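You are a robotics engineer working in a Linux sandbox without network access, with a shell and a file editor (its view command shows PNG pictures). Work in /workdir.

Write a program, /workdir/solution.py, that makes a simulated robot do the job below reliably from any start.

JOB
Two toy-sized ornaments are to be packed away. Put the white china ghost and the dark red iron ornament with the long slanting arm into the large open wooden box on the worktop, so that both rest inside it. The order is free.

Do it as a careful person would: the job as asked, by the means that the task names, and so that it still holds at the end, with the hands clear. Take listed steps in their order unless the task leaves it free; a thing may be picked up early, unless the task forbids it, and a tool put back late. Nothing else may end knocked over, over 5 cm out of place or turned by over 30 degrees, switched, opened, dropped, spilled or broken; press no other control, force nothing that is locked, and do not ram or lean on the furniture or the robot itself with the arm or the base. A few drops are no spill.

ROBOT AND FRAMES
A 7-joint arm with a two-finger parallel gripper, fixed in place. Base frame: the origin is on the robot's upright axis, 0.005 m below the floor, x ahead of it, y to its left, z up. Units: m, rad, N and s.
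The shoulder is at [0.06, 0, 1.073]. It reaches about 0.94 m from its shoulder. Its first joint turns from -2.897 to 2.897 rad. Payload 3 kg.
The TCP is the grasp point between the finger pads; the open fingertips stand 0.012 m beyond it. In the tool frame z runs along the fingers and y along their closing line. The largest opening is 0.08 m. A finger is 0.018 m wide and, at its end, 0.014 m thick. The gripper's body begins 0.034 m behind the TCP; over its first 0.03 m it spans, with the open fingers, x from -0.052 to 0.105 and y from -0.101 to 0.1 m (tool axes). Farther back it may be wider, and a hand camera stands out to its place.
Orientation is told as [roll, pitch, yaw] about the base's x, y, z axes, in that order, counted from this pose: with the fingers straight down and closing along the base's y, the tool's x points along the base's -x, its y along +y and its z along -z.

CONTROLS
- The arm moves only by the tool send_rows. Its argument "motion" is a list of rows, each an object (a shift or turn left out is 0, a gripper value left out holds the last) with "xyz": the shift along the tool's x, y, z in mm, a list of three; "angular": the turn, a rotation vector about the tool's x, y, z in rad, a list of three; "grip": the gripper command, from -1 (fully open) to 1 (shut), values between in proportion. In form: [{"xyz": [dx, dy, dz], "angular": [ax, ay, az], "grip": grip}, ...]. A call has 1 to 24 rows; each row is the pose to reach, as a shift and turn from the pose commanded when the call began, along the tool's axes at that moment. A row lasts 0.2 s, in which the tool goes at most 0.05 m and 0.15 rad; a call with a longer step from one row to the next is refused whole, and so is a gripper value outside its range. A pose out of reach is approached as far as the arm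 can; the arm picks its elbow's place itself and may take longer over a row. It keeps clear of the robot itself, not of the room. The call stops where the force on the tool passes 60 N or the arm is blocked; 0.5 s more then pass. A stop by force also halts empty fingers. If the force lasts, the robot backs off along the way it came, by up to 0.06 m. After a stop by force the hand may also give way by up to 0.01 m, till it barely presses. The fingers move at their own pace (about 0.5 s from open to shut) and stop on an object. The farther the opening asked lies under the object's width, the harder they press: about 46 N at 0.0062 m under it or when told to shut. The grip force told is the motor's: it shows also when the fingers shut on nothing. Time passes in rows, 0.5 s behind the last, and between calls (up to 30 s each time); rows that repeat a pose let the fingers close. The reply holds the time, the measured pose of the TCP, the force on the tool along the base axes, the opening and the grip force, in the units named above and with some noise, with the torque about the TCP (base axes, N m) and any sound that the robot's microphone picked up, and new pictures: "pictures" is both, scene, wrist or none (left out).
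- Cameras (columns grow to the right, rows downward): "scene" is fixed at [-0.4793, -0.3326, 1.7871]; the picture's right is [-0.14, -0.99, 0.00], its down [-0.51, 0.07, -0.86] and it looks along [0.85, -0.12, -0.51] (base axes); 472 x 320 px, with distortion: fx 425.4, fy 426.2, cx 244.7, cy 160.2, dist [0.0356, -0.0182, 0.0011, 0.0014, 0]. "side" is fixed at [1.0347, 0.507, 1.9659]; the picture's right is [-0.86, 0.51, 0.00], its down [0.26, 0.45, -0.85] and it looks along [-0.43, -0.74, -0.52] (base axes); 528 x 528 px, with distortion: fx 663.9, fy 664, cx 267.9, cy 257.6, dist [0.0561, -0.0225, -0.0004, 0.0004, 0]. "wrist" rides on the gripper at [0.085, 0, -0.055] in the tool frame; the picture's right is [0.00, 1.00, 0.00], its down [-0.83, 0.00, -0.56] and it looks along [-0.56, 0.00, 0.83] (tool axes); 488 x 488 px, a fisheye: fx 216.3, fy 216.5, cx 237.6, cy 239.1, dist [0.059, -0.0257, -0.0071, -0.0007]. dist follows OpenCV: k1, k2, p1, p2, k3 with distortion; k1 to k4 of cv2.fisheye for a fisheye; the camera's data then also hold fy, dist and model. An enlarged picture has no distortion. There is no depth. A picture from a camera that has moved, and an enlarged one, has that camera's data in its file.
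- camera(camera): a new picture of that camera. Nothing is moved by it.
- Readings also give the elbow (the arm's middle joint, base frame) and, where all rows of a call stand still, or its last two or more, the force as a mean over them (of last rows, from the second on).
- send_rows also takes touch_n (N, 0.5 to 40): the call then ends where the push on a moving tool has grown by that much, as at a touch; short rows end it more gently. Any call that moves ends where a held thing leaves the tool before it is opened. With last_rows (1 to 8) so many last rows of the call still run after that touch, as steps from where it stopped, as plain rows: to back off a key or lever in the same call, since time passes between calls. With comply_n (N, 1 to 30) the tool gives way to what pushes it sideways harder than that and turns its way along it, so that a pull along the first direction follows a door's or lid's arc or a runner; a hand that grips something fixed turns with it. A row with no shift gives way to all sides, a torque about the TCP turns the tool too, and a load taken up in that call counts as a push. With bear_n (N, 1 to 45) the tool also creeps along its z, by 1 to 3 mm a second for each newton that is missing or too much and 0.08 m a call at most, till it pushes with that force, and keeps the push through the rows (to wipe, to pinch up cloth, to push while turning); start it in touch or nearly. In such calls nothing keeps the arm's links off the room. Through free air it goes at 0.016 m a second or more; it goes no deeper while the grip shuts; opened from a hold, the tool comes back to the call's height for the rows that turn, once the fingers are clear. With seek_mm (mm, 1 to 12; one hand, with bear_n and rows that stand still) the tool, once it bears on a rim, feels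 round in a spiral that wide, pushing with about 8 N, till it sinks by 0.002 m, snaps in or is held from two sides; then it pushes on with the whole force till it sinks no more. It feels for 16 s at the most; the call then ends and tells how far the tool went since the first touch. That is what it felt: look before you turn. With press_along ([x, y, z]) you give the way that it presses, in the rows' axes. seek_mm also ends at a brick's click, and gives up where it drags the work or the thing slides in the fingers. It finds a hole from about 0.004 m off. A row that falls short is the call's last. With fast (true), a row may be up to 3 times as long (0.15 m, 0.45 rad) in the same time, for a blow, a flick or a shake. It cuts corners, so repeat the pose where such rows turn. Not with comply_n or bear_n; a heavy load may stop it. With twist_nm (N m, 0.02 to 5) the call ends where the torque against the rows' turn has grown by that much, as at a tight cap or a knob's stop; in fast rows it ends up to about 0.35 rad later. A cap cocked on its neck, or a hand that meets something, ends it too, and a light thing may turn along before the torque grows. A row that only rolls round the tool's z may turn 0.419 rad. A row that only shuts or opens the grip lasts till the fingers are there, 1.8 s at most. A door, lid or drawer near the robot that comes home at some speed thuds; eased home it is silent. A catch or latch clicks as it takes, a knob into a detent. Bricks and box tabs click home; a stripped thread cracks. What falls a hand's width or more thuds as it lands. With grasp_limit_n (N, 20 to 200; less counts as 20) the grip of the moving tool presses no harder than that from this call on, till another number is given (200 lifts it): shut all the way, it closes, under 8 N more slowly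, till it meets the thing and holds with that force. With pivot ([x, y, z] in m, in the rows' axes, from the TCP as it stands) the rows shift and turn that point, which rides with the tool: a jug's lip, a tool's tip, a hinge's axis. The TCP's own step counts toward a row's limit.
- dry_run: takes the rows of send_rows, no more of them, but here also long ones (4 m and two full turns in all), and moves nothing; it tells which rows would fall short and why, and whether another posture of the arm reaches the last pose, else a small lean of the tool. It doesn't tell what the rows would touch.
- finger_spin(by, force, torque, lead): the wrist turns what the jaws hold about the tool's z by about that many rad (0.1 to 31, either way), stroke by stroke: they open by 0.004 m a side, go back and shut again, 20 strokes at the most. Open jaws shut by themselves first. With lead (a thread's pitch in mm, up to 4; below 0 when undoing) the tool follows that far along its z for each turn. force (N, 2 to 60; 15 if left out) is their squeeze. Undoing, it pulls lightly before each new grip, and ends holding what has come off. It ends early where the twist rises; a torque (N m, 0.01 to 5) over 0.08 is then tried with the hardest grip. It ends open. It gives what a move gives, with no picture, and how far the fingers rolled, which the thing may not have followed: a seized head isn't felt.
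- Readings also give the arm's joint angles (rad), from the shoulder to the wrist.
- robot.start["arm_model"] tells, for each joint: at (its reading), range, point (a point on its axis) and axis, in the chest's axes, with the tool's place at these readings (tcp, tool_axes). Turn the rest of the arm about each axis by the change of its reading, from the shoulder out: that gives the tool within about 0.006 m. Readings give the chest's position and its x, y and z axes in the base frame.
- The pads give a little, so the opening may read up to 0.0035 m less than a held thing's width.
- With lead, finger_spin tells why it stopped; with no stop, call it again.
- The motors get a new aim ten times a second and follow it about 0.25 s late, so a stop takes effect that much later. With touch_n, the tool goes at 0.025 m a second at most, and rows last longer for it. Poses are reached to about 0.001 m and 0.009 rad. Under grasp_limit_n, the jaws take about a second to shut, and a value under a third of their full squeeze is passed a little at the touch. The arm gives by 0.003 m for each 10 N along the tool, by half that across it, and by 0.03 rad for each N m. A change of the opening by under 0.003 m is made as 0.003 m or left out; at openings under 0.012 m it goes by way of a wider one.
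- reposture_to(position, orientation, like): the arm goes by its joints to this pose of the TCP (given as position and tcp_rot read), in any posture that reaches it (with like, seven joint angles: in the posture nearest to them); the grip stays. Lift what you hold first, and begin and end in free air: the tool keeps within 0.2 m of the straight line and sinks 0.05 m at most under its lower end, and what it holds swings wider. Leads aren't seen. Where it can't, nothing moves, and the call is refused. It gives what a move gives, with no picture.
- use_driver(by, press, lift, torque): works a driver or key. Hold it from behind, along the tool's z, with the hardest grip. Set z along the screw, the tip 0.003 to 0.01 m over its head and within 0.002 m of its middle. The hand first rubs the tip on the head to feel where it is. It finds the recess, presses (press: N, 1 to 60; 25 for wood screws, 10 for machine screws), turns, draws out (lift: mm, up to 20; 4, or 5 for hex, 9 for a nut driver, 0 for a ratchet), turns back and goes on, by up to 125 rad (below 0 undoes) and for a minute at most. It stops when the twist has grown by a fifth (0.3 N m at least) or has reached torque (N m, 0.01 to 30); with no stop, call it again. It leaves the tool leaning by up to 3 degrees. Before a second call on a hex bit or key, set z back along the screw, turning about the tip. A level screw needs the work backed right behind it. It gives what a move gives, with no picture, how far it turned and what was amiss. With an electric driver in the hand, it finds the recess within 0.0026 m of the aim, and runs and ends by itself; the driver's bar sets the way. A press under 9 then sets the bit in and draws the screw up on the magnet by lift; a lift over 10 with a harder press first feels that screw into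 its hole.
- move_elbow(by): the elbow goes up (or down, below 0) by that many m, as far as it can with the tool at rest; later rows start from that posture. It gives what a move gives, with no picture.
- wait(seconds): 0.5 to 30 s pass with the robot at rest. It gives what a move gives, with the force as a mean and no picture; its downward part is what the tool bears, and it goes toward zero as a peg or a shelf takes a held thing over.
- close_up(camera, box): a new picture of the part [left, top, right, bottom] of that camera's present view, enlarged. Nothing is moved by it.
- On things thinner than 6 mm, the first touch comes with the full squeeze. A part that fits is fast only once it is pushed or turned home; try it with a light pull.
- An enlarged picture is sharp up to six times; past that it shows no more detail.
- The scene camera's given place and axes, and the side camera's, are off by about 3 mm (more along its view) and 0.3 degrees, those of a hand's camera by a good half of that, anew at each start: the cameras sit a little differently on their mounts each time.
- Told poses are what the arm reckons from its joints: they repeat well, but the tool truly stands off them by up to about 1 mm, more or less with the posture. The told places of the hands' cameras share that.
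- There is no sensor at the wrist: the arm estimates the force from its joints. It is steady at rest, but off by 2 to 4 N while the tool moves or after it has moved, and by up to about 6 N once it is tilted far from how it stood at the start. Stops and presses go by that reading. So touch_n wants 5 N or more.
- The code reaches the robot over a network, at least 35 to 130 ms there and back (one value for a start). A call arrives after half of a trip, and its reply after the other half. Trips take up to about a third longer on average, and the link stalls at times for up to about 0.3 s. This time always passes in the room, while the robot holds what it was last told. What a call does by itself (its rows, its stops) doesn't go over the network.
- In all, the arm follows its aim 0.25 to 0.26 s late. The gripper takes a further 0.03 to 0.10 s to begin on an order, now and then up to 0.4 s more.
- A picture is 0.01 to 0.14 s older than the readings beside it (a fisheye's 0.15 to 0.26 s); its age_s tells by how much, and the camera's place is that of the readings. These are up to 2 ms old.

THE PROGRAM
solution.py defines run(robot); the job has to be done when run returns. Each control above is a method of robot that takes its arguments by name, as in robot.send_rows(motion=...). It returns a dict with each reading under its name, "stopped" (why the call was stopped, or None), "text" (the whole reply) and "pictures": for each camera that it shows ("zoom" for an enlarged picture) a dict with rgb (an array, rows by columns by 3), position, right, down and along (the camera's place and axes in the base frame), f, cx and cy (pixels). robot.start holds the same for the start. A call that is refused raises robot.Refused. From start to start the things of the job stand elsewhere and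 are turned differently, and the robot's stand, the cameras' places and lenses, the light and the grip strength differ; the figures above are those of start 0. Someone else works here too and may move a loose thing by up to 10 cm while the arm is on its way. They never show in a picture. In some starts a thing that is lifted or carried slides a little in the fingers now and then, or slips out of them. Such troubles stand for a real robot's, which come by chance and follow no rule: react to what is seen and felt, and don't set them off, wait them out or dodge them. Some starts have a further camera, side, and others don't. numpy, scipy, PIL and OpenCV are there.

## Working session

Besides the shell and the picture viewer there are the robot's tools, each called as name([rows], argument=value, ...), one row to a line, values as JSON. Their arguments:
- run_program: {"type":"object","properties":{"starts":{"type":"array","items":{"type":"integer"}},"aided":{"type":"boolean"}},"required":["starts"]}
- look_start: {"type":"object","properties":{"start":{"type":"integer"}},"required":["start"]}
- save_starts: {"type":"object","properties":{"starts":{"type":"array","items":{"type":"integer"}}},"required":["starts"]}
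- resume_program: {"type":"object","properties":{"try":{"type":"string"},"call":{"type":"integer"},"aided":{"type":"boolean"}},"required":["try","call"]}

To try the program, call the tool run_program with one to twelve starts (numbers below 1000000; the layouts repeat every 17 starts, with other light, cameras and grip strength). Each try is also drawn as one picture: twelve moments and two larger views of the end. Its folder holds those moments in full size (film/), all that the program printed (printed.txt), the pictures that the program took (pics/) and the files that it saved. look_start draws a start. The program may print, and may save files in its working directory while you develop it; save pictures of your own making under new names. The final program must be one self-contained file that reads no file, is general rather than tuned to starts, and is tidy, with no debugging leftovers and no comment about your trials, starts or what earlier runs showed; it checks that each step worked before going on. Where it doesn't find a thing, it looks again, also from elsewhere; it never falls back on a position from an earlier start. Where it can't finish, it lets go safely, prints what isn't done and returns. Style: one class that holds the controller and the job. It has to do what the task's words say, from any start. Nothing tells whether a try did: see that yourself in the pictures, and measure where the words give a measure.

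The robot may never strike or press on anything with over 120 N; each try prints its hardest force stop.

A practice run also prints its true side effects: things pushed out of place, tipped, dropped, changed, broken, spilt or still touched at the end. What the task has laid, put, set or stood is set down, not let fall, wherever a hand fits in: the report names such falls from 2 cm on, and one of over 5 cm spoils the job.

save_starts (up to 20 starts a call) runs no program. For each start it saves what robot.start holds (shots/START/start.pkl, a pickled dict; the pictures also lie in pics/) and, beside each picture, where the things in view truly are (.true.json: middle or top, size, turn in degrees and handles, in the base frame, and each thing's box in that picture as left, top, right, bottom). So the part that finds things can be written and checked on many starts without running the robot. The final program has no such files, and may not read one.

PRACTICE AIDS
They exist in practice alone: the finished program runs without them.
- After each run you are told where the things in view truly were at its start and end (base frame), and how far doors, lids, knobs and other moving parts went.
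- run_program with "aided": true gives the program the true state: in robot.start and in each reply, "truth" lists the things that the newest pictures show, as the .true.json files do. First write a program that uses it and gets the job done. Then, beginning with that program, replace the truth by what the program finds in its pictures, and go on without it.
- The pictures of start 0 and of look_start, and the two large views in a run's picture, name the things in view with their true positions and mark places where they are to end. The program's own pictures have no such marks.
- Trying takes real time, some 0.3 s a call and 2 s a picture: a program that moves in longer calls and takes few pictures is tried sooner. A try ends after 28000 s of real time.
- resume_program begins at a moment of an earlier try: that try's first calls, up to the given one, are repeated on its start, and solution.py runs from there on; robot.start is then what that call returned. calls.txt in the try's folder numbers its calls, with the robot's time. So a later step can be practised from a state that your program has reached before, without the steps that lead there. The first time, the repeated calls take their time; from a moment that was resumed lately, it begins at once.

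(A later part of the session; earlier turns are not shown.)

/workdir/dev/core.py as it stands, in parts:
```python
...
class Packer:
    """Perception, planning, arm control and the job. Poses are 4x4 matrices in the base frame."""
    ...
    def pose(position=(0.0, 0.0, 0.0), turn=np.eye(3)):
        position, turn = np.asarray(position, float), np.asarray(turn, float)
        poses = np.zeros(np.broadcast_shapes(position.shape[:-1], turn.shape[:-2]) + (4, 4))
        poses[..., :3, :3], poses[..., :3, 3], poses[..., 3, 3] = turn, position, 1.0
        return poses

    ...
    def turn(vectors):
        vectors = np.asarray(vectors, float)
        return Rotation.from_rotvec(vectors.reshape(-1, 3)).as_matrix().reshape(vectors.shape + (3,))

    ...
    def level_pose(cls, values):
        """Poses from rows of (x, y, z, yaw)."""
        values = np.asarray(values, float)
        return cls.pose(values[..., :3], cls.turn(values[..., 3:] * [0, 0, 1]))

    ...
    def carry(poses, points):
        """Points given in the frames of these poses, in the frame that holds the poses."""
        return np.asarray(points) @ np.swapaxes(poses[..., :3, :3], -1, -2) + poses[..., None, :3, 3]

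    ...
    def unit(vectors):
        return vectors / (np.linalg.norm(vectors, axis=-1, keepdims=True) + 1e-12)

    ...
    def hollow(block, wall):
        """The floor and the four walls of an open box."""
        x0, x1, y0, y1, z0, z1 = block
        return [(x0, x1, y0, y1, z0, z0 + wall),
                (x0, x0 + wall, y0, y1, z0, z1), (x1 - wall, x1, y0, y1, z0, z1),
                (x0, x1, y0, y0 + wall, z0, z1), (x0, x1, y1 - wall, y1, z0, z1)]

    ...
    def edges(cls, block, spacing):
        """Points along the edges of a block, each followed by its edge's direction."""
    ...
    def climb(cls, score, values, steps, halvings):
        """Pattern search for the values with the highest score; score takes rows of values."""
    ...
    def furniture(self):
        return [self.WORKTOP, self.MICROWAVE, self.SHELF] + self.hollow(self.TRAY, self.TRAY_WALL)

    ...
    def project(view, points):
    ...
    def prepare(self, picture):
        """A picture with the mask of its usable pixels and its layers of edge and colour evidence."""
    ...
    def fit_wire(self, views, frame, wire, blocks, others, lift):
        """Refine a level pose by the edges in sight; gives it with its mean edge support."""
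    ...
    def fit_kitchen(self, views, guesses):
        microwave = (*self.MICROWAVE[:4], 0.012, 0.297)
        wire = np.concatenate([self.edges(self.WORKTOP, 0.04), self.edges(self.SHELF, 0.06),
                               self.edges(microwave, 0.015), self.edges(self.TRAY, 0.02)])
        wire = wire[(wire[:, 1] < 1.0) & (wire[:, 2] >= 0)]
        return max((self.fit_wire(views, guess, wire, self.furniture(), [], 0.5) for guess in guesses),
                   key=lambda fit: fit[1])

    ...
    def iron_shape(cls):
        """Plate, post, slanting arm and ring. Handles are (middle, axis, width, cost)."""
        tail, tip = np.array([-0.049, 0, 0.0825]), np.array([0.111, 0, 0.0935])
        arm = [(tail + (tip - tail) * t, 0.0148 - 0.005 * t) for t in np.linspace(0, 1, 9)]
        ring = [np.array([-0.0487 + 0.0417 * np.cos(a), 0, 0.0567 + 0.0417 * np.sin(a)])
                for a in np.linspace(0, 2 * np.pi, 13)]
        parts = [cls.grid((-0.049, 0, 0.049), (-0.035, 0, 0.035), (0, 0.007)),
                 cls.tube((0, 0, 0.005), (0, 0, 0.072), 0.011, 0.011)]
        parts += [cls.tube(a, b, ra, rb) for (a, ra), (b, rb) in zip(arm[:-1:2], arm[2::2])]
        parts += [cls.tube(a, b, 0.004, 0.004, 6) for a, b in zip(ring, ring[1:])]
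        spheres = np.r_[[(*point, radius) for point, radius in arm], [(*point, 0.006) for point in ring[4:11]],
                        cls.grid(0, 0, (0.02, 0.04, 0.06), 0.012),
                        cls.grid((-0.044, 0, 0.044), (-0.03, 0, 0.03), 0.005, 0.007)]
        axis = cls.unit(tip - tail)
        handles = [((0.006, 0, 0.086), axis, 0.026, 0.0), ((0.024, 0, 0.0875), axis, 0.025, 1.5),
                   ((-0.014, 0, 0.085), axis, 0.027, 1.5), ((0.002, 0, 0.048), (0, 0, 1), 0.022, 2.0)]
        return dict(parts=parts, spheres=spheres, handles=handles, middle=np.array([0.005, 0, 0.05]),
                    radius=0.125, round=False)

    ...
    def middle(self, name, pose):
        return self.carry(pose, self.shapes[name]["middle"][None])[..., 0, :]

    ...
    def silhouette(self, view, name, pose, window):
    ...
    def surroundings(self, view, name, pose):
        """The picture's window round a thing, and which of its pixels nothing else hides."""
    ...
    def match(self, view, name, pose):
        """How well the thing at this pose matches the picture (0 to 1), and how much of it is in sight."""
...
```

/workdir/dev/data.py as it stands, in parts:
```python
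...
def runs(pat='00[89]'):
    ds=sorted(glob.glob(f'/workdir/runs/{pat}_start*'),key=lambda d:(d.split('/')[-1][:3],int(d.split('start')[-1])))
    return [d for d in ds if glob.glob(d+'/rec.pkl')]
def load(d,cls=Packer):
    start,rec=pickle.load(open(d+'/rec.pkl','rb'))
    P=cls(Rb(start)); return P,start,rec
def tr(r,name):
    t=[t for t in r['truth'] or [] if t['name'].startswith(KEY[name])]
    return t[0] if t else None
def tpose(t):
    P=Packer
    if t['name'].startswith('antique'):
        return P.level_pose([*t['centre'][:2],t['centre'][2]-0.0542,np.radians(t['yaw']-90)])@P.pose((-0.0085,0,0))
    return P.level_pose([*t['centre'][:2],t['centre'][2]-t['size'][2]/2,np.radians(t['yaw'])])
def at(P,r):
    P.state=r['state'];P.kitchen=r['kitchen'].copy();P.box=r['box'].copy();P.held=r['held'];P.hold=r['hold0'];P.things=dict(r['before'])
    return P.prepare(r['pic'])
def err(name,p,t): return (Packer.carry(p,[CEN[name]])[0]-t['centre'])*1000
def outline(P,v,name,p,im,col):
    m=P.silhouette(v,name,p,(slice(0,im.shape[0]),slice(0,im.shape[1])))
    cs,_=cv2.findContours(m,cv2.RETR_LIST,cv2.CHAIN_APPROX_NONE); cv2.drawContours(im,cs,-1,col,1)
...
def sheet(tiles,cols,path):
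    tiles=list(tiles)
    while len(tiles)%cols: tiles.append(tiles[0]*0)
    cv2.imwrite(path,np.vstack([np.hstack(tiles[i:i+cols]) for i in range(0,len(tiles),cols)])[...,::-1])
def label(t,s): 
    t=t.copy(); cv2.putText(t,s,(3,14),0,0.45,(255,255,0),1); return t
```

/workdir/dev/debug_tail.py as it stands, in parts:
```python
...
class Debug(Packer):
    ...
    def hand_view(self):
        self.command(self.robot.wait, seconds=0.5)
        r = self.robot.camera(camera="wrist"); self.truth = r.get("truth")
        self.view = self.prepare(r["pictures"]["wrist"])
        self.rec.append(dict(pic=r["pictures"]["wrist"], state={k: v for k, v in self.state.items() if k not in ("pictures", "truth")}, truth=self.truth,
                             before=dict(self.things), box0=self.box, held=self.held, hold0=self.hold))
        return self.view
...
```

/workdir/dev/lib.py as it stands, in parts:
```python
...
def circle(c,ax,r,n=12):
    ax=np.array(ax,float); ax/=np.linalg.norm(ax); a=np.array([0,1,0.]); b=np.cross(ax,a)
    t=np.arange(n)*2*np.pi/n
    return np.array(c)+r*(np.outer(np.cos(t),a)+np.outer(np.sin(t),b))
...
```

View /workdir/viz/ghost.png

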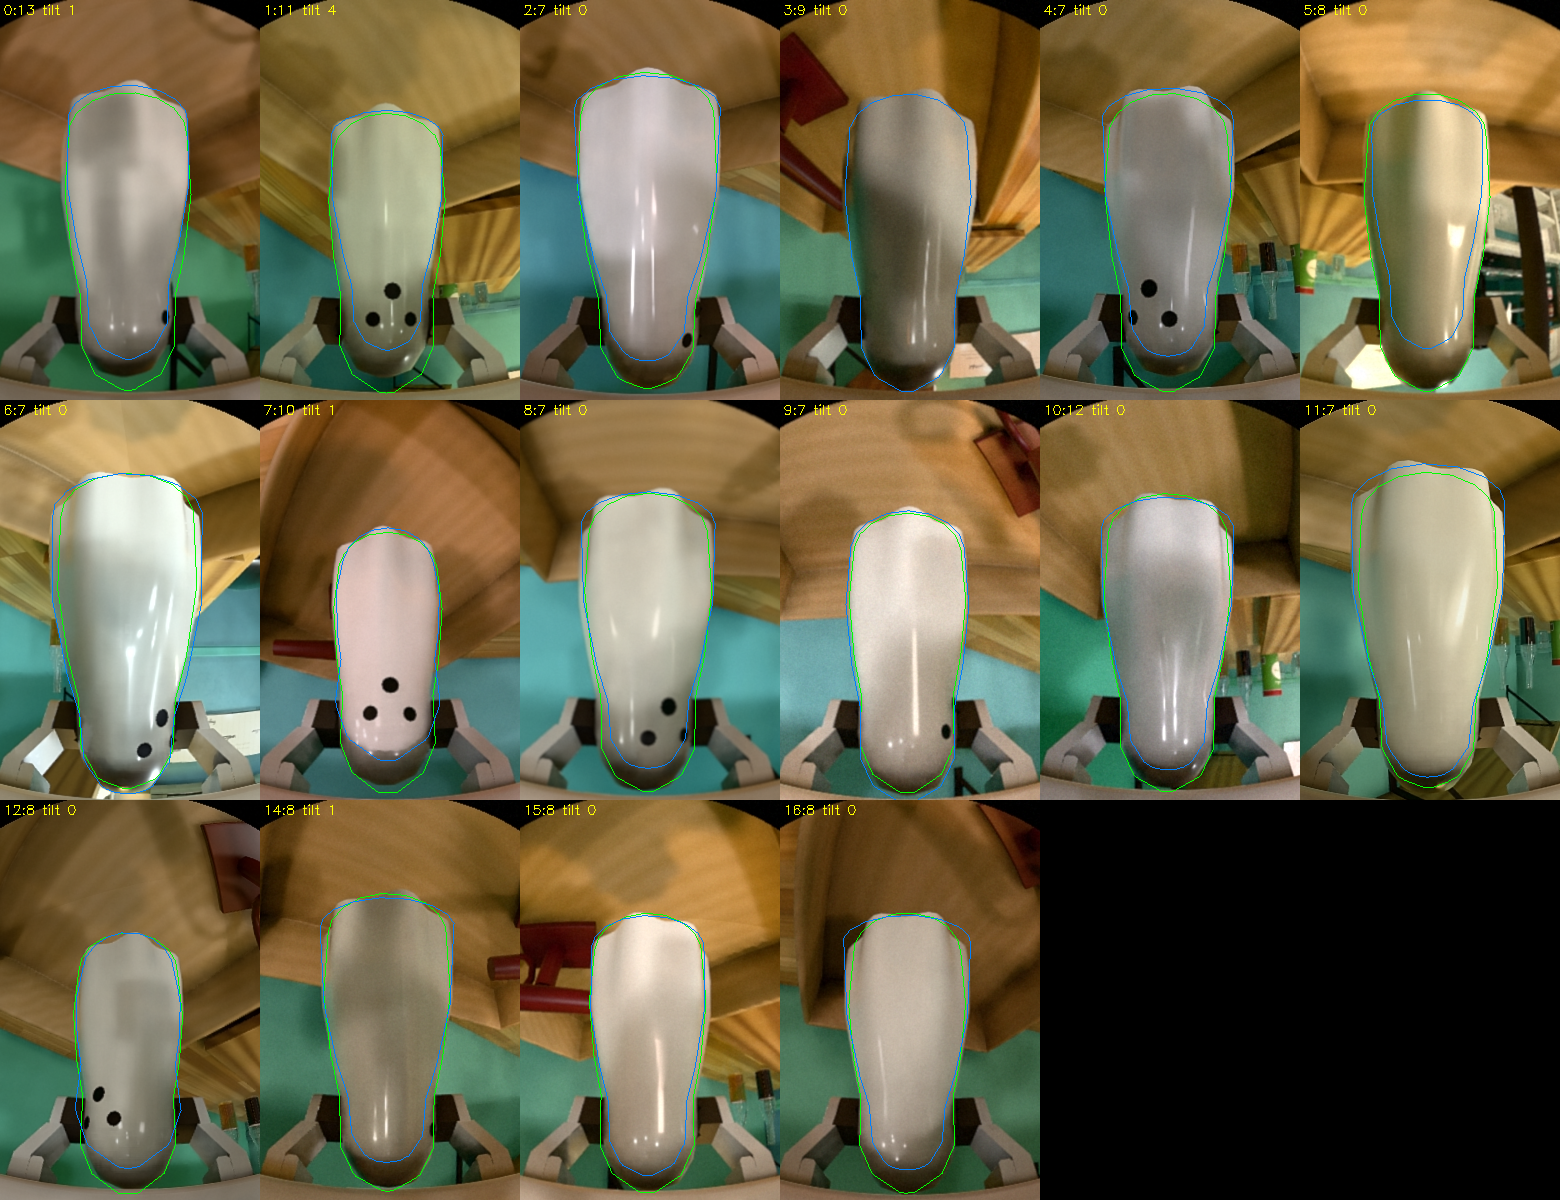

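View /workdir/viz/iron.png

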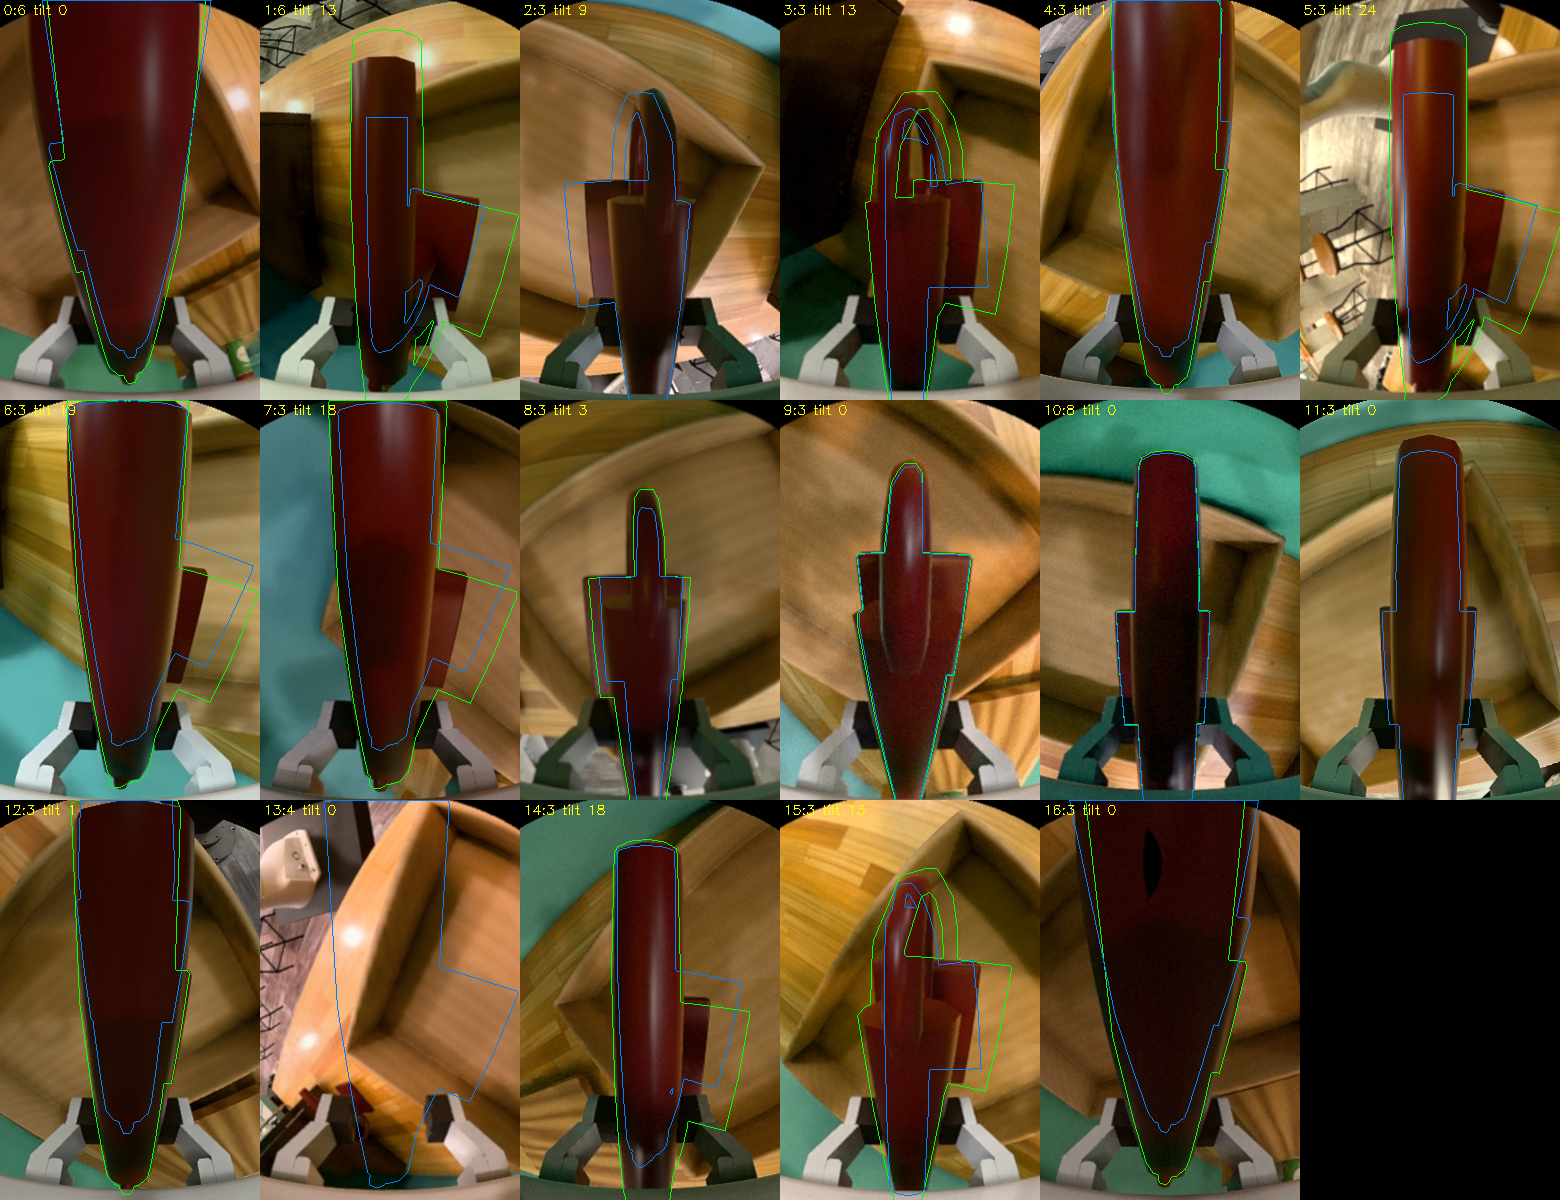

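```bash
cd /workdir/dev; export OMP_NUM_THREADS=1 OPENBLAS_NUM_THREADS=1; sed -n 76,112p ../runs/009_start13/log.txt | cut -c1-170; cat > t5.py <<'EOF'
from data import *
d=sys.argv[1]; name=sys.argv[2]
P,start,rec=load(d); tiles=[]
for k in map(int,sys.argv[3:]):
    r=rec[k]; v=at(P,r); im=v['rgb'].copy()
    if r['things'][name] is not None: outline(P,v,name,r['things'][name],im,(0,255,0))
    print(k,tr(r,name))
    tiles.append(label(im,str(k)))
sheet(tiles,3,'/workdir/viz/a.png')
print(P.shapes[name]['rests'])
EOF
python3 t5.py /workdir/runs/009_start13 iron 3 11 12 13 14 15
```

```text
98.1 call   [0.511, 0.187, 1.215] F [0.5, 0.0, 1.6] w 0.08 0.0 0.003 
99.1 call   [0.511, 0.187, 1.215] F [0.4, 0.1, 1.6] w 0.08 0.0   mean force: [0.42, 0.07, 1.56]
  LOOK 11: iron q0.75 v1.0 e[-3, -3, -1] tilt 106/106 | ghost q0.00 v0.0 e[0, 0, 0] tilt 0/0 | box e[-1, -1, 1] tilt 0/0
PICK iron
102.3 call   [0.486, 0.153, 1.113] F [-0.9, 0.3, 0.7] w 0.08 0.0 0.004 
103.3 call   [0.478, 0.185, 1.07] F [0.2, -0.3, 0.9] w 0.08 0.0 0.016 
104.4 call   [0.525, 0.187, 1.017] F [-0.4, 1.3, 0.4] w 0.08 0.1 0.031 
105.4 call   [0.525, 0.187, 1.017] F [-0.5, 1.3, 0.4] w 0.08 0.0   mean force: [-0.54, 1.36, 0.47]
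  LOOK 12: iron q0.91 v1.0 e[0, -1, -1] tilt 106/106 | ghost q0.00 v0.0 e[0, 0, 0] tilt 0/0 | box e[-1, -1, 1] tilt 0/0
107.0 call 3  [0.527, 0.191, 0.987] F [-0.6, 2.0, 0.3] w 0.08 0.0  
110.2 call 13 10 [0.526, 0.194, 0.927] F [-0.1, -0.5, 1.3] w 0.08 0.1  
111.2 call   [0.526, 0.193, 0.927] F [-0.7, -0.2, 0.8] w 0.08 0.0   mean force: [-0.69, -0.24, 0.86]
  LOOK 13: iron q0.99 v0.6 e[-1, 0, -1] tilt 106/106 | ghost q0.00 v0.0 e[0, 0, 0] tilt 0/0 | box e[-1, -1, 1] tilt 0/0
113.8 call 5  [0.527, 0.193, 0.928] F [1.8, -1.5, 3.3] w 0.0403 46.4   mean force: [1.52, -1.07, 1.97]
114.8 call 1  [0.526, 0.193, 0.926] F [-0.3, -1.1, 0.5] w 0.08 0.1   mean force: [0.22, -1.1, 1.06]
116.9 call 8  [0.528, 0.189, 1.007] F [-0.6, -0.2, -0.3] w 0.08 0.1  
PICK iron
119.2 call   [0.515, 0.183, 1.032] F [-0.3, 0.4, 0.3] w 0.08 0.0 0.031 
120.0 call   [0.528, 0.197, 1.034] F [-1.7, 0.5, 0.4] w 0.08 0.1 0.033 
120.9 call   [0.527, 0.19, 1.017] F [-0.7, 0.8, 1.3] w 0.08 0.1 0.006 
122.0 call   [0.527, 0.19, 1.017] F [-0.6, 0.8, 1.3] w 0.08 0.1   mean force: [-0.63, 0.81, 1.23]
  LOOK 14: iron q0.91 v1.0 e[-1, -1, -1] tilt 106/106 | ghost q0.00 v0.0 e[0, 0, 0] tilt 0/0 | box e[-1, -1, 1] tilt 0/0
123.7 call 3  [0.518, 0.191, 0.987] F [-0.9, -0.3, 1.1] w 0.08 0.0  
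126.9 call 13 10 [0.516, 0.193, 0.927] F [-0.8, 0.0, 1.2] w 0.08 0.0  
127.9 call   [0.517, 0.193, 0.927] F [-0.9, -0.1, 1.2] w 0.08 0.1   mean force: [-0.89, -0.08, 1.19]
  LOOK 15: iron q0.98 v0.6 e[-1, 0, -1] tilt 106/106 | ghost q0.00 v0.0 e[0, 0, 0] tilt 0/0 | box e[-1, -1, 1] tilt 0/0
130.5 call 5  [0.517, 0.193, 0.928] F [1.1, -0.7, 3.5] w 0.0403 46.3   mean force: [0.55, -0.31, 2.67]
131.8 call 1  [0.516, 0.194, 0.926] F [-1.0, 0.3, 1.7] w 0.08 0.1   mean force: [-0.57, -0.64, 2.44]
134.2 call 9  [0.518, 0.19, 1.007] F [-1.5, 1.7, -0.5] w 0.08 0.0  
PICK iron
136.5 call   [0.518, 0.19, 1.007] F [-1.4, 1.7, -0.5] w 0.08 0.1   mean force: [-1.46, 1.75, -0.47]
  LOOK 16: iron q0.92 v1.0 e[-1, -1, -1] tilt 106/106 | ghost q0.00 v0.0 e[0, 0, 0] tilt 0/0 | box e[-1, -1, 1] tilt 0/0
137.8 call 2  [0.506, 0.191, 0.987] F [-0.5, 0.6, 0.2] w 0.08 0.0  
141.0 call 13 10 [0.505, 0.193, 0.927] F [-0.5, 0.0, 2.5] w 0.08 0.0  
142.1 call   [0.505, 0.193, 0.927] F [-0.4, 0.1, 2.4] w 0.08 0.1   mean force: [-0.37, 0.06, 2.41]
  LOOK 17: iron q0.99 v0.6 e[0, 0, -1] tilt 106/106 | ghost q0.00 v0.0 e[0, 0, 0] tilt 0/0 | box e[-1, -1, 1] tilt 0/0
144.6 call 5  [0.506, 0.192, 0.927] F [1.4, -1.6, 4.6] w 0.0402 44.9   mean force: [1.56, -1.04, 3.92]
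3 {'name': 'antique stirrer ornament', 'centre': [0.584, 0.191, 0.958], 'size': [0.07, 0.207, 0.108], 'yaw': -56.0, 'tilt': 0, 'foot_top_z': [0.903, 1.012]}
11 {'name': 'antique stirrer ornament', 'centre': [0.522, 0.187, 0.926], 'size': [0.07, 0.207, 0.108], 'yaw': 109.0, 'tilt': 106, 'foot_top_z': [0.876, 0.977]}
12 {'name': 'antique stirrer ornament', 'centre': [0.522, 0.187, 0.926], 'size': [0.07, 0.207, 0.108], 'yaw': 109.0, 'tilt': 106, 'foot_top_z': [0.876, 0.977]}
13 {'name': 'antique stirrer ornament', 'centre': [0.522, 0.187, 0.926], 'size': [0.07, 0.207, 0.108], 'yaw': 109.0, 'tilt': 106, 'foot_top_z': [0.876, 0.977]}
14 {'name': 'antique stirrer ornament', 'centre': [0.513, 0.187, 0.926], 'size': [0.07, 0.207, 0.108], 'yaw': 111.0, 'tilt': 106, 'foot_top_z': [0.876, 0.977]}
15 {'name': 'antique stirrer ornament', 'centre': [0.513, 0.187, 0.926], 'size': [0.07, 0.207, 0.108], 'yaw': 111.0, 'tilt': 106, 'foot_top_z': [0.876, 0.977]}
[[[ 1.     0.     0.    -0.005]
  [ 0.     1.     0.     0.   ]
  [ 0.     0.     1.     0.   ]
  [ 0.     0.     0.     1.   ]]

 [[ 1.    -0.015  0.012 -0.006]
  [-0.015 -0.271  0.962 -0.048]
  [-0.012 -0.962 -0.271  0.036]
  [ 0.     0.     0.     1.   ]]

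 [[ 1.     0.015  0.012 -0.006]
  [ 0.015 -0.271 -0.962  0.048]
  [-0.012  0.962 -0.271  0.036]
  [ 0.     0.     0.     1.   ]]]
```

View /workdir/viz/a.png

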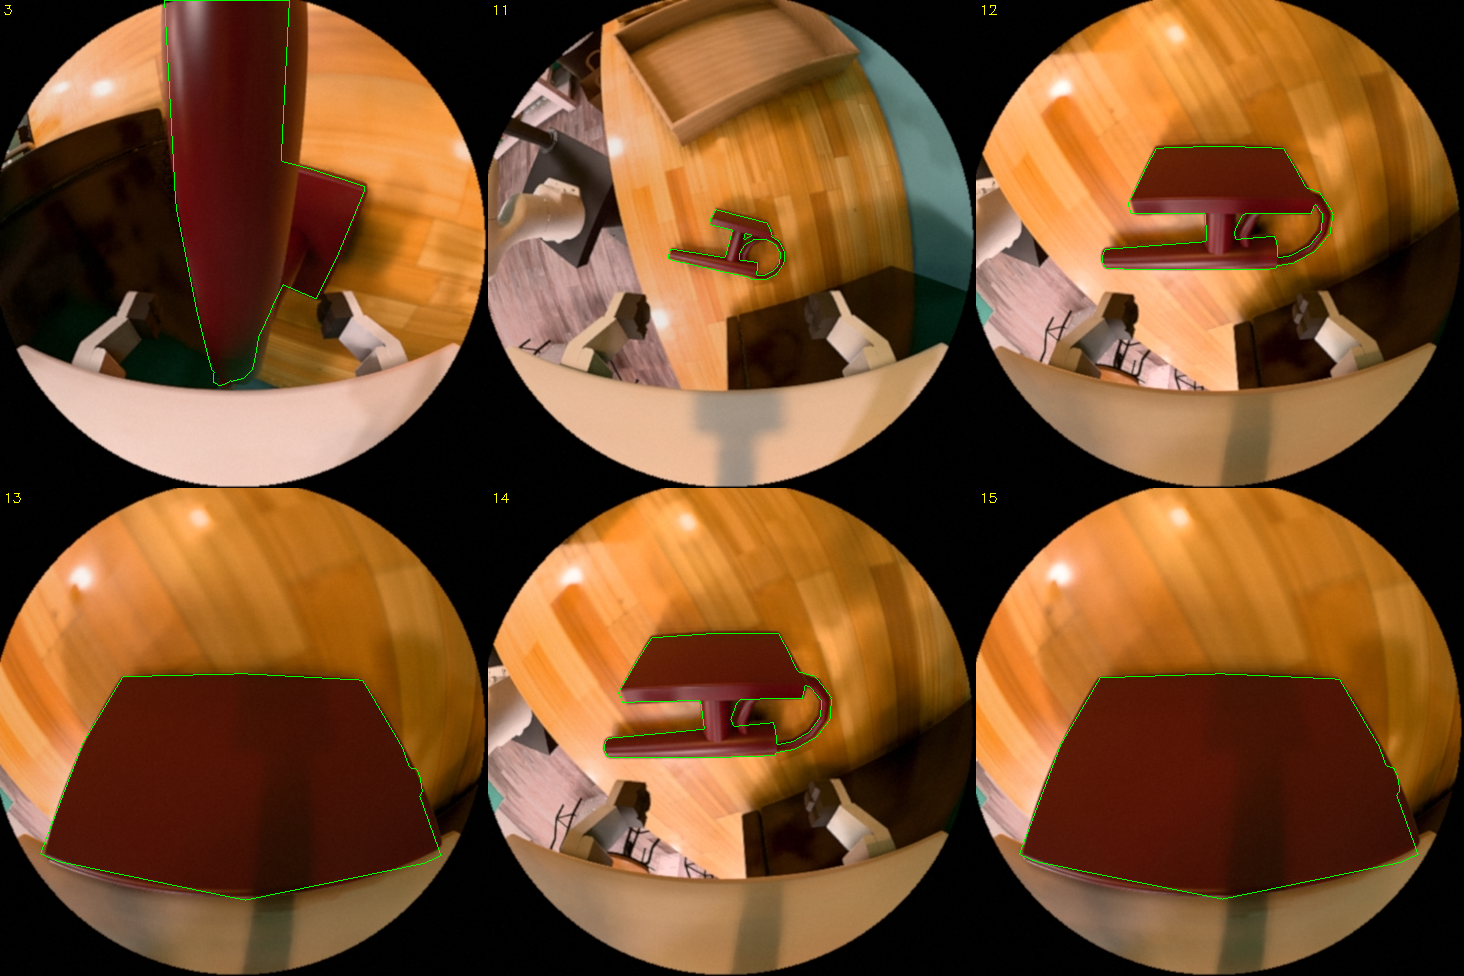

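```bash
cd /workdir/dev; export OMP_NUM_THREADS=1 OPENBLAS_NUM_THREADS=1; cat > t6.py <<'EOF'
from data import *
P,start,rec=load('/workdir/runs/009_start13'); tiles=[]
# rectify onto the iron's symmetry plane
def rect(v,p):
    x,z=np.meshgrid(np.arange(-0.11,0.13,0.0003),np.arange(0.12,-0.015,-0.0003))
    pts=P.carry(p,np.stack([x,0*x,z],-1).reshape(-1,3)); px=P.project(v,pts).reshape(x.shape+(2,)).astype(np.float32)
    im=cv2.remap(v['rgb'],px,None,cv2.INTER_CUBIC)
    for X in np.arange(-0.1,0.121,0.02):
        for Z in np.arange(0,0.111,0.02): cv2.circle(im,(int((X+0.11)/0.0003),int((0.12-Z)/0.0003)),2,(0,255,0) if abs(X)>1e-6 else (0,255,255),-1)
    return im
best=[]
for k,r in enumerate(rec):
    p=r['things']['iron']
    if p is None or r['held']: continue
    d=np.array(r['pic']['position'])-P.middle('iron',p); c=abs(d@p[:3,1])/np.linalg.norm(d)
    best.append((-c,k,np.linalg.norm(d)))
print(sorted(best)[:10])
for k in (11,12,rec.__len__()-2,sorted(best)[0][1]):
    r=rec[k]; tiles.append(label(rect(at(P,r),r['things']['iron']),str(k)))
sheet(tiles,2,'/workdir/viz/a.png')
EOF
python3 t6.py
```

```text
[(np.float64(-0.9198803520222267), 11, np.float64(0.3788188415502896)), (np.float64(-0.8974489463802225), 30, np.float64(0.1681791694497781)), (np.float64(-0.8886336870809276), 5, np.float64(0.5669576081434634)), (np.float64(-0.7291218001592449), 32, np.float64(0.16788426957692154)), (np.float64(-0.7273944208583528), 34, np.float64(0.1675021855174302)), (np.float64(-0.7271548589498386), 20, np.float64(0.1676294450992266)), (np.float64(-0.7270275166443867), 12, np.float64(0.16732516278011866)), (np.float64(-0.7268916410961284), 14, np.float64(0.16759027124722833)), (np.float64(-0.7266604658019535), 26, np.float64(0.16791762020255224)), (np.float64(-0.7252002727487739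), 28, np.float64(0.1674457299926797))]
```

View /workdir/viz/a.png

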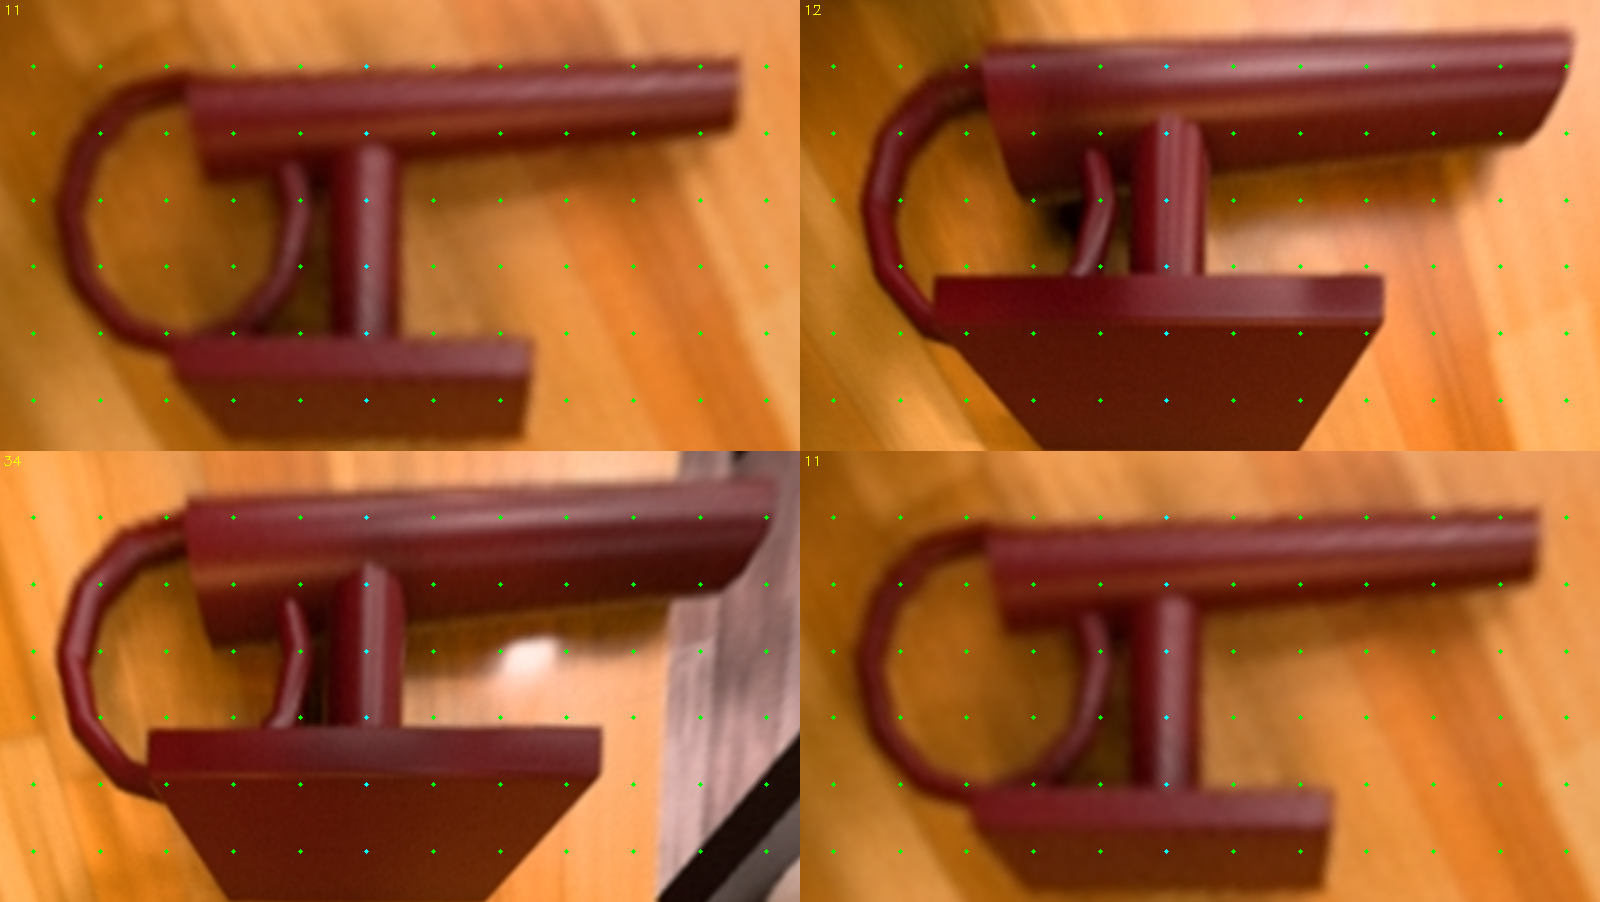

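```bash
cd /workdir/dev; export OMP_NUM_THREADS=1 OPENBLAS_NUM_THREADS=1; cat > t7.py <<'EOF'
from data import *
def boxwire(P):
    x0, x1, y0, y1, z0, z1 = P.BOX; wall=P.BOX_WALL
    return np.r_[P.edges(P.BOX, 0.015), P.edges((x0 + wall, x1 - wall, y0 + wall, y1 - wall, z0 + wall, z1), 0.015)]
E=[]
for d in runs():
    P,start,rec=load(d); v0=P.prepare(start['pictures']['wrist']); r=rec[0]; v=at(P,r); t=tr(r,'box'); z=t['centre'][2]-0.045
    e=[P.kitchen[2,3]-z]
    for vs in ([v],[v0,v]):
        e.append(P.fit_kitchen(vs,[P.kitchen])[0][2,3]-z)
    for vs in ([v],[v0,v]):
        e.append(P.fit_wire(vs,P.box,boxwire(P),P.hollow(P.BOX,P.BOX_WALL),[(P.kitchen,P.furniture())],0.5)[0][2,3]-z)
    E.append(e); print(d[-8:],np.round(np.array(e)*1000,1))
E=np.array(E)*1000; print(E.mean(0),E.std(0),np.abs(E).max(0))
EOF
python3 t7.py
```

```text
8_start0 [-6.9 -6.1 -6.9 -8.4 -5. ]
8_start1 [-4.9 -6.4 -5.6 -4.1 -6. ]
8_start2 [-0.9 -3.1 -1.6 -1.6 -2.4]
8_start3 [-0.5 -1.6 -1.6 -4.6 -3.5]
8_start4 [-1.4 -0.6 -1.  -2.5 -2.9]
8_start5 [-3.7 -3.7 -2.6 -3.4 -1.1]
9_start6 [-1.9  0.4  1.1 -0.4 -2.2]
9_start7 [ 4.1  1.1  1.1 -1.1 -2.2]
9_start8 [ 0.3 -0.5 -3.5 -9.5 -8. ]
9_start9 [-0.9 -0.9 -0.9 -5.  -3.1]
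_start10 [ 0.1 -3.6 -0.6 -6.6 -5.1]
_start11 [ 0.8  0.8  1.1 -1.9 -2.2]
_start12 [ 0.  -4.1 -4.9 -1.1 -2.6]
_start13 [  1.   -2.7  -2.7 -10.6  -3.1]
_start14 [-2.4 -5.7 -2.  -6.1 -6.1]
_start15 [-2.  -1.2 -1.6 -0.5 -1.2]
_start16 [ 0.8 -1.9  0.   0.   0. ]
[-1.081 -2.36  -1.897 -3.971 -3.353] [2.441 2.29  2.25  3.225 2.004] [ 6.875  6.375  6.875 10.625  8.   ]
```

```bash
cd /workdir/dev; export OMP_NUM_THREADS=1 OPENBLAS_NUM_THREADS=1; cat > t8.py <<'EOF'
from data import *
import pickle
# colour statistics inside / around the true silhouettes
S={n:([],[]) for n in ('iron','ghost')}
rng=np.random.default_rng(0)
for d in runs():
    P,start,rec=load(d)
    for k,r in enumerate(rec):
        v=None
        for name in S:
            t=tr(r,name)
            if not t or t['tilt']: continue
            p=tpose(t); dist=np.linalg.norm(t['centre']-np.array(r['pic']['position']))
            if dist>0.5: continue
            v=v or at(P,r)
            w,clear=P.surroundings(v,name,p); m=P.silhouette(v,name,p,w)
            c=cv2.GaussianBlur(v['rgb'].astype(np.float32),(0,0),0.8)[w]
            a=c[clear&(cv2.erode(m,np.ones((5,5),np.uint8))>0)]; b=c[clear&(cv2.dilate(m,np.ones((9,9),np.uint8))==0)]
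            if len(a)>200:
                S[name][0].append(a[rng.choice(len(a),600)]); S[name][1].append(b[rng.choice(len(b),600)])
S={n:[np.concatenate(x) for x in s] for n,s in S.items()}
pickle.dump(S,open('colours.pkl','wb'))
tiles=[]
for n,(a,b) in S.items():
    def feats(c):
        l=np.log(c+6); return l[:,0]-l[:,1],l[:,2]-l[:,1],l.max(1)
    fa,fb=feats(a),feats(b)
    R=[(-1,2),(-2,1),(2,5.7)]
    for i,j in((0,1),(0,2),(1,2)):
        H=[np.histogram2d(f[j],f[i],125,[R[j],R[i]])[0] for f in(fa,fb)]
        im=np.stack([np.log1p(H[0])*45,np.log1p(H[1])*45,np.log1p(H[1])*45],-1).clip(0,255).astype(np.uint8)
        im=cv2.resize(im,(500,500),interpolation=cv2.INTER_NEAREST)
        for x in np.arange(-2,6,0.5):
            X=int((x-R[i][0])/np.ptp(R[i])*500); Y=int((x-R[j][0])/np.ptp(R[j])*500)
            cv2.line(im,(X,0),(X,500),(70,70,0)); cv2.line(im,(0,Y),(500,Y),(70,70,0)); cv2.putText(im,str(x),(X,490),0,0.4,(255,255,0)); cv2.putText(im,str(x),(0,Y),0,0.4,(255,255,0))
        tiles.append(label(im,f"      {n} {'uvL'[i]}{'uvL'[j]}"))
sheet(tiles,3,'/workdir/viz/a.png')
EOF
python3 t8.py
```

```text
(no output)
```

View /workdir/viz/a.png

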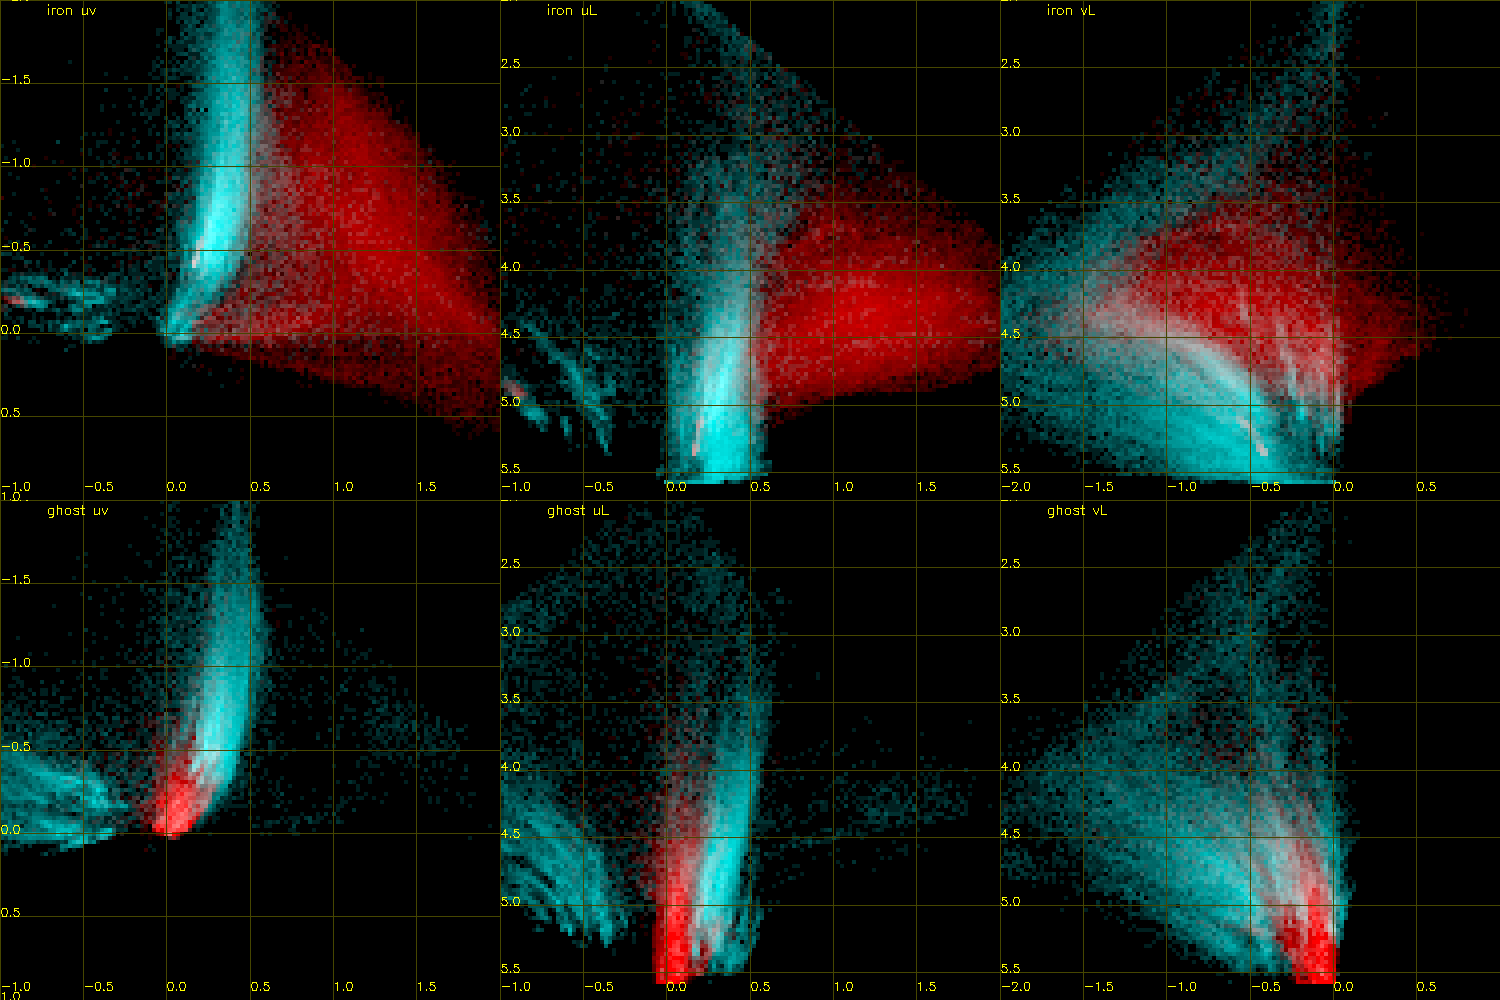

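```bash
cd /workdir/dev; export OMP_NUM_THREADS=1 OPENBLAS_NUM_THREADS=1; python3 - <<'EOF'
s=open('core.py').read()
s=s.replace("np.array([-0.0487 + 0.0417 * np.cos(a), 0, 0.0567 + 0.0417 * np.sin(a)])","np.array([-0.055 + 0.035 * np.cos(a), 0, 0.0565 + 0.04 * np.sin(a)])")
open('core.py','w').write(s)
EOF
cat > t9.py <<'EOF'
from data import *
import itertools
class X(Packer):
    def prepare(self,pic):
        v=Packer.prepare(self,pic)
        c=cv2.GaussianBlur(v['rgb'].astype(np.float32),(0,0),0.8)
        r,g,b=np.moveaxis(np.log(c+6),-1,0); u,w,L=r-g,b-g,np.log(c.max(-1)+6)
        soft=lambda x,s:np.clip(x/s,-1,1)
        lit=np.clip((L-2.8)/0.8,0,1)
        red=u-np.minimum(0.6,0.22-0.8*w)
        v['iron']=v['usable']*np.minimum(soft(red,0.15),soft(L-3.1,0.4))
        v['ghost']=v['usable']*np.minimum.reduce([soft(0.24+0.2*w-u,0.06),soft(u+0.22,0.08),soft(w+0.62,0.15),soft(L-3.9,0.5)])
        l=np.log(c+20)
        v['phi']={'iron':l[...,0]-l[...,1]*1.3,'ghost':np.log(c.min(-1)+20)}
        v['feat']=np.stack([u,w,L],-1)
        return v
    def layer(self,v,name,pose,a,b,ad):
        w,clear=self.surroundings(v,name,pose)
        phi=v['phi'][name][w]
        g=np.stack(np.gradient(phi),0); g*=clear/(np.linalg.norm(g,axis=0)+0.05)
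        flux=-(np.gradient(g[0],axis=0)+np.gradient(g[1],axis=1))
        col=v[name][w]
        if ad:
            m=self.silhouette(v,name,pose,w)>0
            q=np.clip((v['feat'][w]-(-1,-2,2))/(0.05,0.1,0.2),0,(59,29,19)).astype(int)
            idx=np.ravel_multi_index(np.moveaxis(q,-1,0),(60,30,20))
            from scipy.ndimage import gaussian_filter
            H=[gaussian_filter(np.bincount(idx[clear&s],minlength=36000).reshape(60,30,20).astype(float),0.7).ravel()/max(1,(clear&s).sum()) for s in (m,~m)]
            col=((H[0]-H[1])/(H[0]+H[1]+1e-5))[idx]*ad+(1-ad)*col
        return w,(a*clear*col+b*flux).astype(np.float32)
    def fit(self,v,name,pose,free,a,b,ad,step=0.004):
        mid=self.middle(name,pose); ray=self.unit(mid-v['position']); r1=self.unit(np.cross(ray,(0.01,0,1))); 
        axes=np.array([ray*2.5,r1,np.cross(ray,r1)]).T if free else np.diag([1,1,0.])
        w,layer=self.layer(v,name,pose,a,b,ad)
        def moved(x): return self.pose(mid+axes@x[:3],self.turn([0,0,x[3]]))@self.pose(-mid)@pose
        sc=lambda T:np.array([np.vdot(layer,self.silhouette(v,name,moved(x),w)) for x in T])
        return moved(self.climb(sc,np.zeros(4),(step,step,step*free,12*step*(name=='iron')),4)[0])
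V=[(1,0,0),(1,4,0),(0.3,4,0),(1,4,0.7),(1,0,1)]
if __name__=='__main__':
  name=sys.argv[1]; rng=np.random.default_rng(0); R=[]
  for d in runs():
    P,start,rec=load(d,X)
    for k,r in enumerate(rec):
        t=tr(r,name)
        if not t or t['tilt'] or r['held']==name: continue
        p=tpose(t); dist=np.linalg.norm(t['centre']-np.array(r['pic']['position']))
        if dist>0.5: continue
        v=at(P,r)
        if P.match(v,name,p)[1]<0.6: continue
        p0=P.pose(rng.normal(0,0.003,3))@p@P.level_pose([0,0,0,rng.normal(0,0.04)])
        row=[dist]
        for var in V:
            f=P.fit(v,name,P.fit(v,name,p0,1,*var),1,*var,0.002); e=err(name,f,t); ray=P.unit(t['centre']-np.array(v['position']))
            row+=[e@ray,np.linalg.norm(e)]
        R.append(row)
  R=np.array(R); np.save(f'r_{name}.npy',R)
  for lo,hi in((0,0.14),(0.14,0.25),(0.25,0.5)):
    s=R[(R[:,0]>lo)&(R[:,0]<=hi)]; print(name,lo,hi,len(s))
    for i,var in enumerate(V): print('  ',var,'along mean %.1f sd %.1f | err med %.1f max %.1f'%(s[:,1+2*i].mean(),s[:,1+2*i].std(),np.median(s[:,2+2*i]),s[:,2+2*i].max()))
EOF
(time python3 t9.py ghost > g.txt 2>&1) 2>/dev/null & (timeout 570 python3 t9.py iron > i.txt 2>&1); wait; cat g.txt i.txt
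```

```text
ghost 0 0.14 18
   (1, 0, 0) along mean 17.6 sd 76.0 | err med 3.2 max 340.4
   (1, 4, 0) along mean 15.9 sd 70.3 | err med 3.0 max 315.3
   (0.3, 4, 0) along mean 11.6 sd 55.0 | err med 2.8 max 245.9
   (1, 4, 0.7) along mean -1.4 sd 2.3 | err med 3.0 max 5.6
   (1, 0, 1) along mean -1.5 sd 2.3 | err med 3.0 max 6.7
ghost 0.14 0.25 33
   (1, 0, 0) along mean 12.7 sd 46.8 | err med 4.8 max 278.1
   (1, 4, 0) along mean 8.6 sd 28.1 | err med 4.0 max 144.7
   (0.3, 4, 0) along mean 2.2 sd 11.8 | err med 4.0 max 61.7
   (1, 4, 0.7) along mean -1.5 sd 3.0 | err med 3.2 max 8.6
   (1, 0, 1) along mean -3.1 sd 2.4 | err med 3.6 max 7.6
ghost 0.25 0.5 18
   (1, 0, 0) along mean 5.1 sd 20.3 | err med 9.4 max 52.1
   (1, 4, 0) along mean -1.7 sd 9.5 | err med 8.5 max 22.0
   (0.3, 4, 0) along mean -4.4 sd 5.4 | err med 6.6 max 18.5
   (1, 4, 0.7) along mean -7.5 sd 7.3 | err med 7.9 max 27.7
   (1, 0, 1) along mean -9.6 sd 6.7 | err med 9.4 max 28.1
iron 0 0.14 22
   (1, 0, 0) along mean -2.8 sd 5.2 | err med 4.4 max 21.5
   (1, 4, 0) along mean -2.2 sd 4.6 | err med 4.0 max 17.5
   (0.3, 4, 0) along mean -1.9 sd 3.8 | err med 3.7 max 13.6
   (1, 4, 0.7) along mean -1.6 sd 2.5 | err med 3.3 max 6.8
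   (1, 0, 1) along mean -1.6 sd 2.3 | err med 4.1 max 7.7
iron 0.14 0.25 48
   (1, 0, 0) along mean 1.4 sd 3.2 | err med 3.2 max 10.3
   (1, 4, 0) along mean 1.2 sd 2.2 | err med 2.7 max 6.8
   (0.3, 4, 0) along mean 1.1 sd 2.0 | err med 2.7 max 5.6
   (1, 4, 0.7) along mean 0.2 sd 1.9 | err med 2.3 max 5.5
   (1, 0, 1) along mean -1.6 sd 2.2 | err med 3.2 max 6.7
iron 0.25 0.5 32
   (1, 0, 0) along mean 7.9 sd 7.1 | err med 6.5 max 32.1
   (1, 4, 0) along mean 6.7 sd 5.0 | err med 6.5 max 20.5
   (0.3, 4, 0) along mean 5.7 sd 4.1 | err med 5.3 max 14.5
   (1, 4, 0.7) along mean 2.6 sd 2.8 | err med 3.8 max 10.0
   (1, 0, 1) along mean -2.1 sd 2.8 | err med 3.6 max 7.3
```

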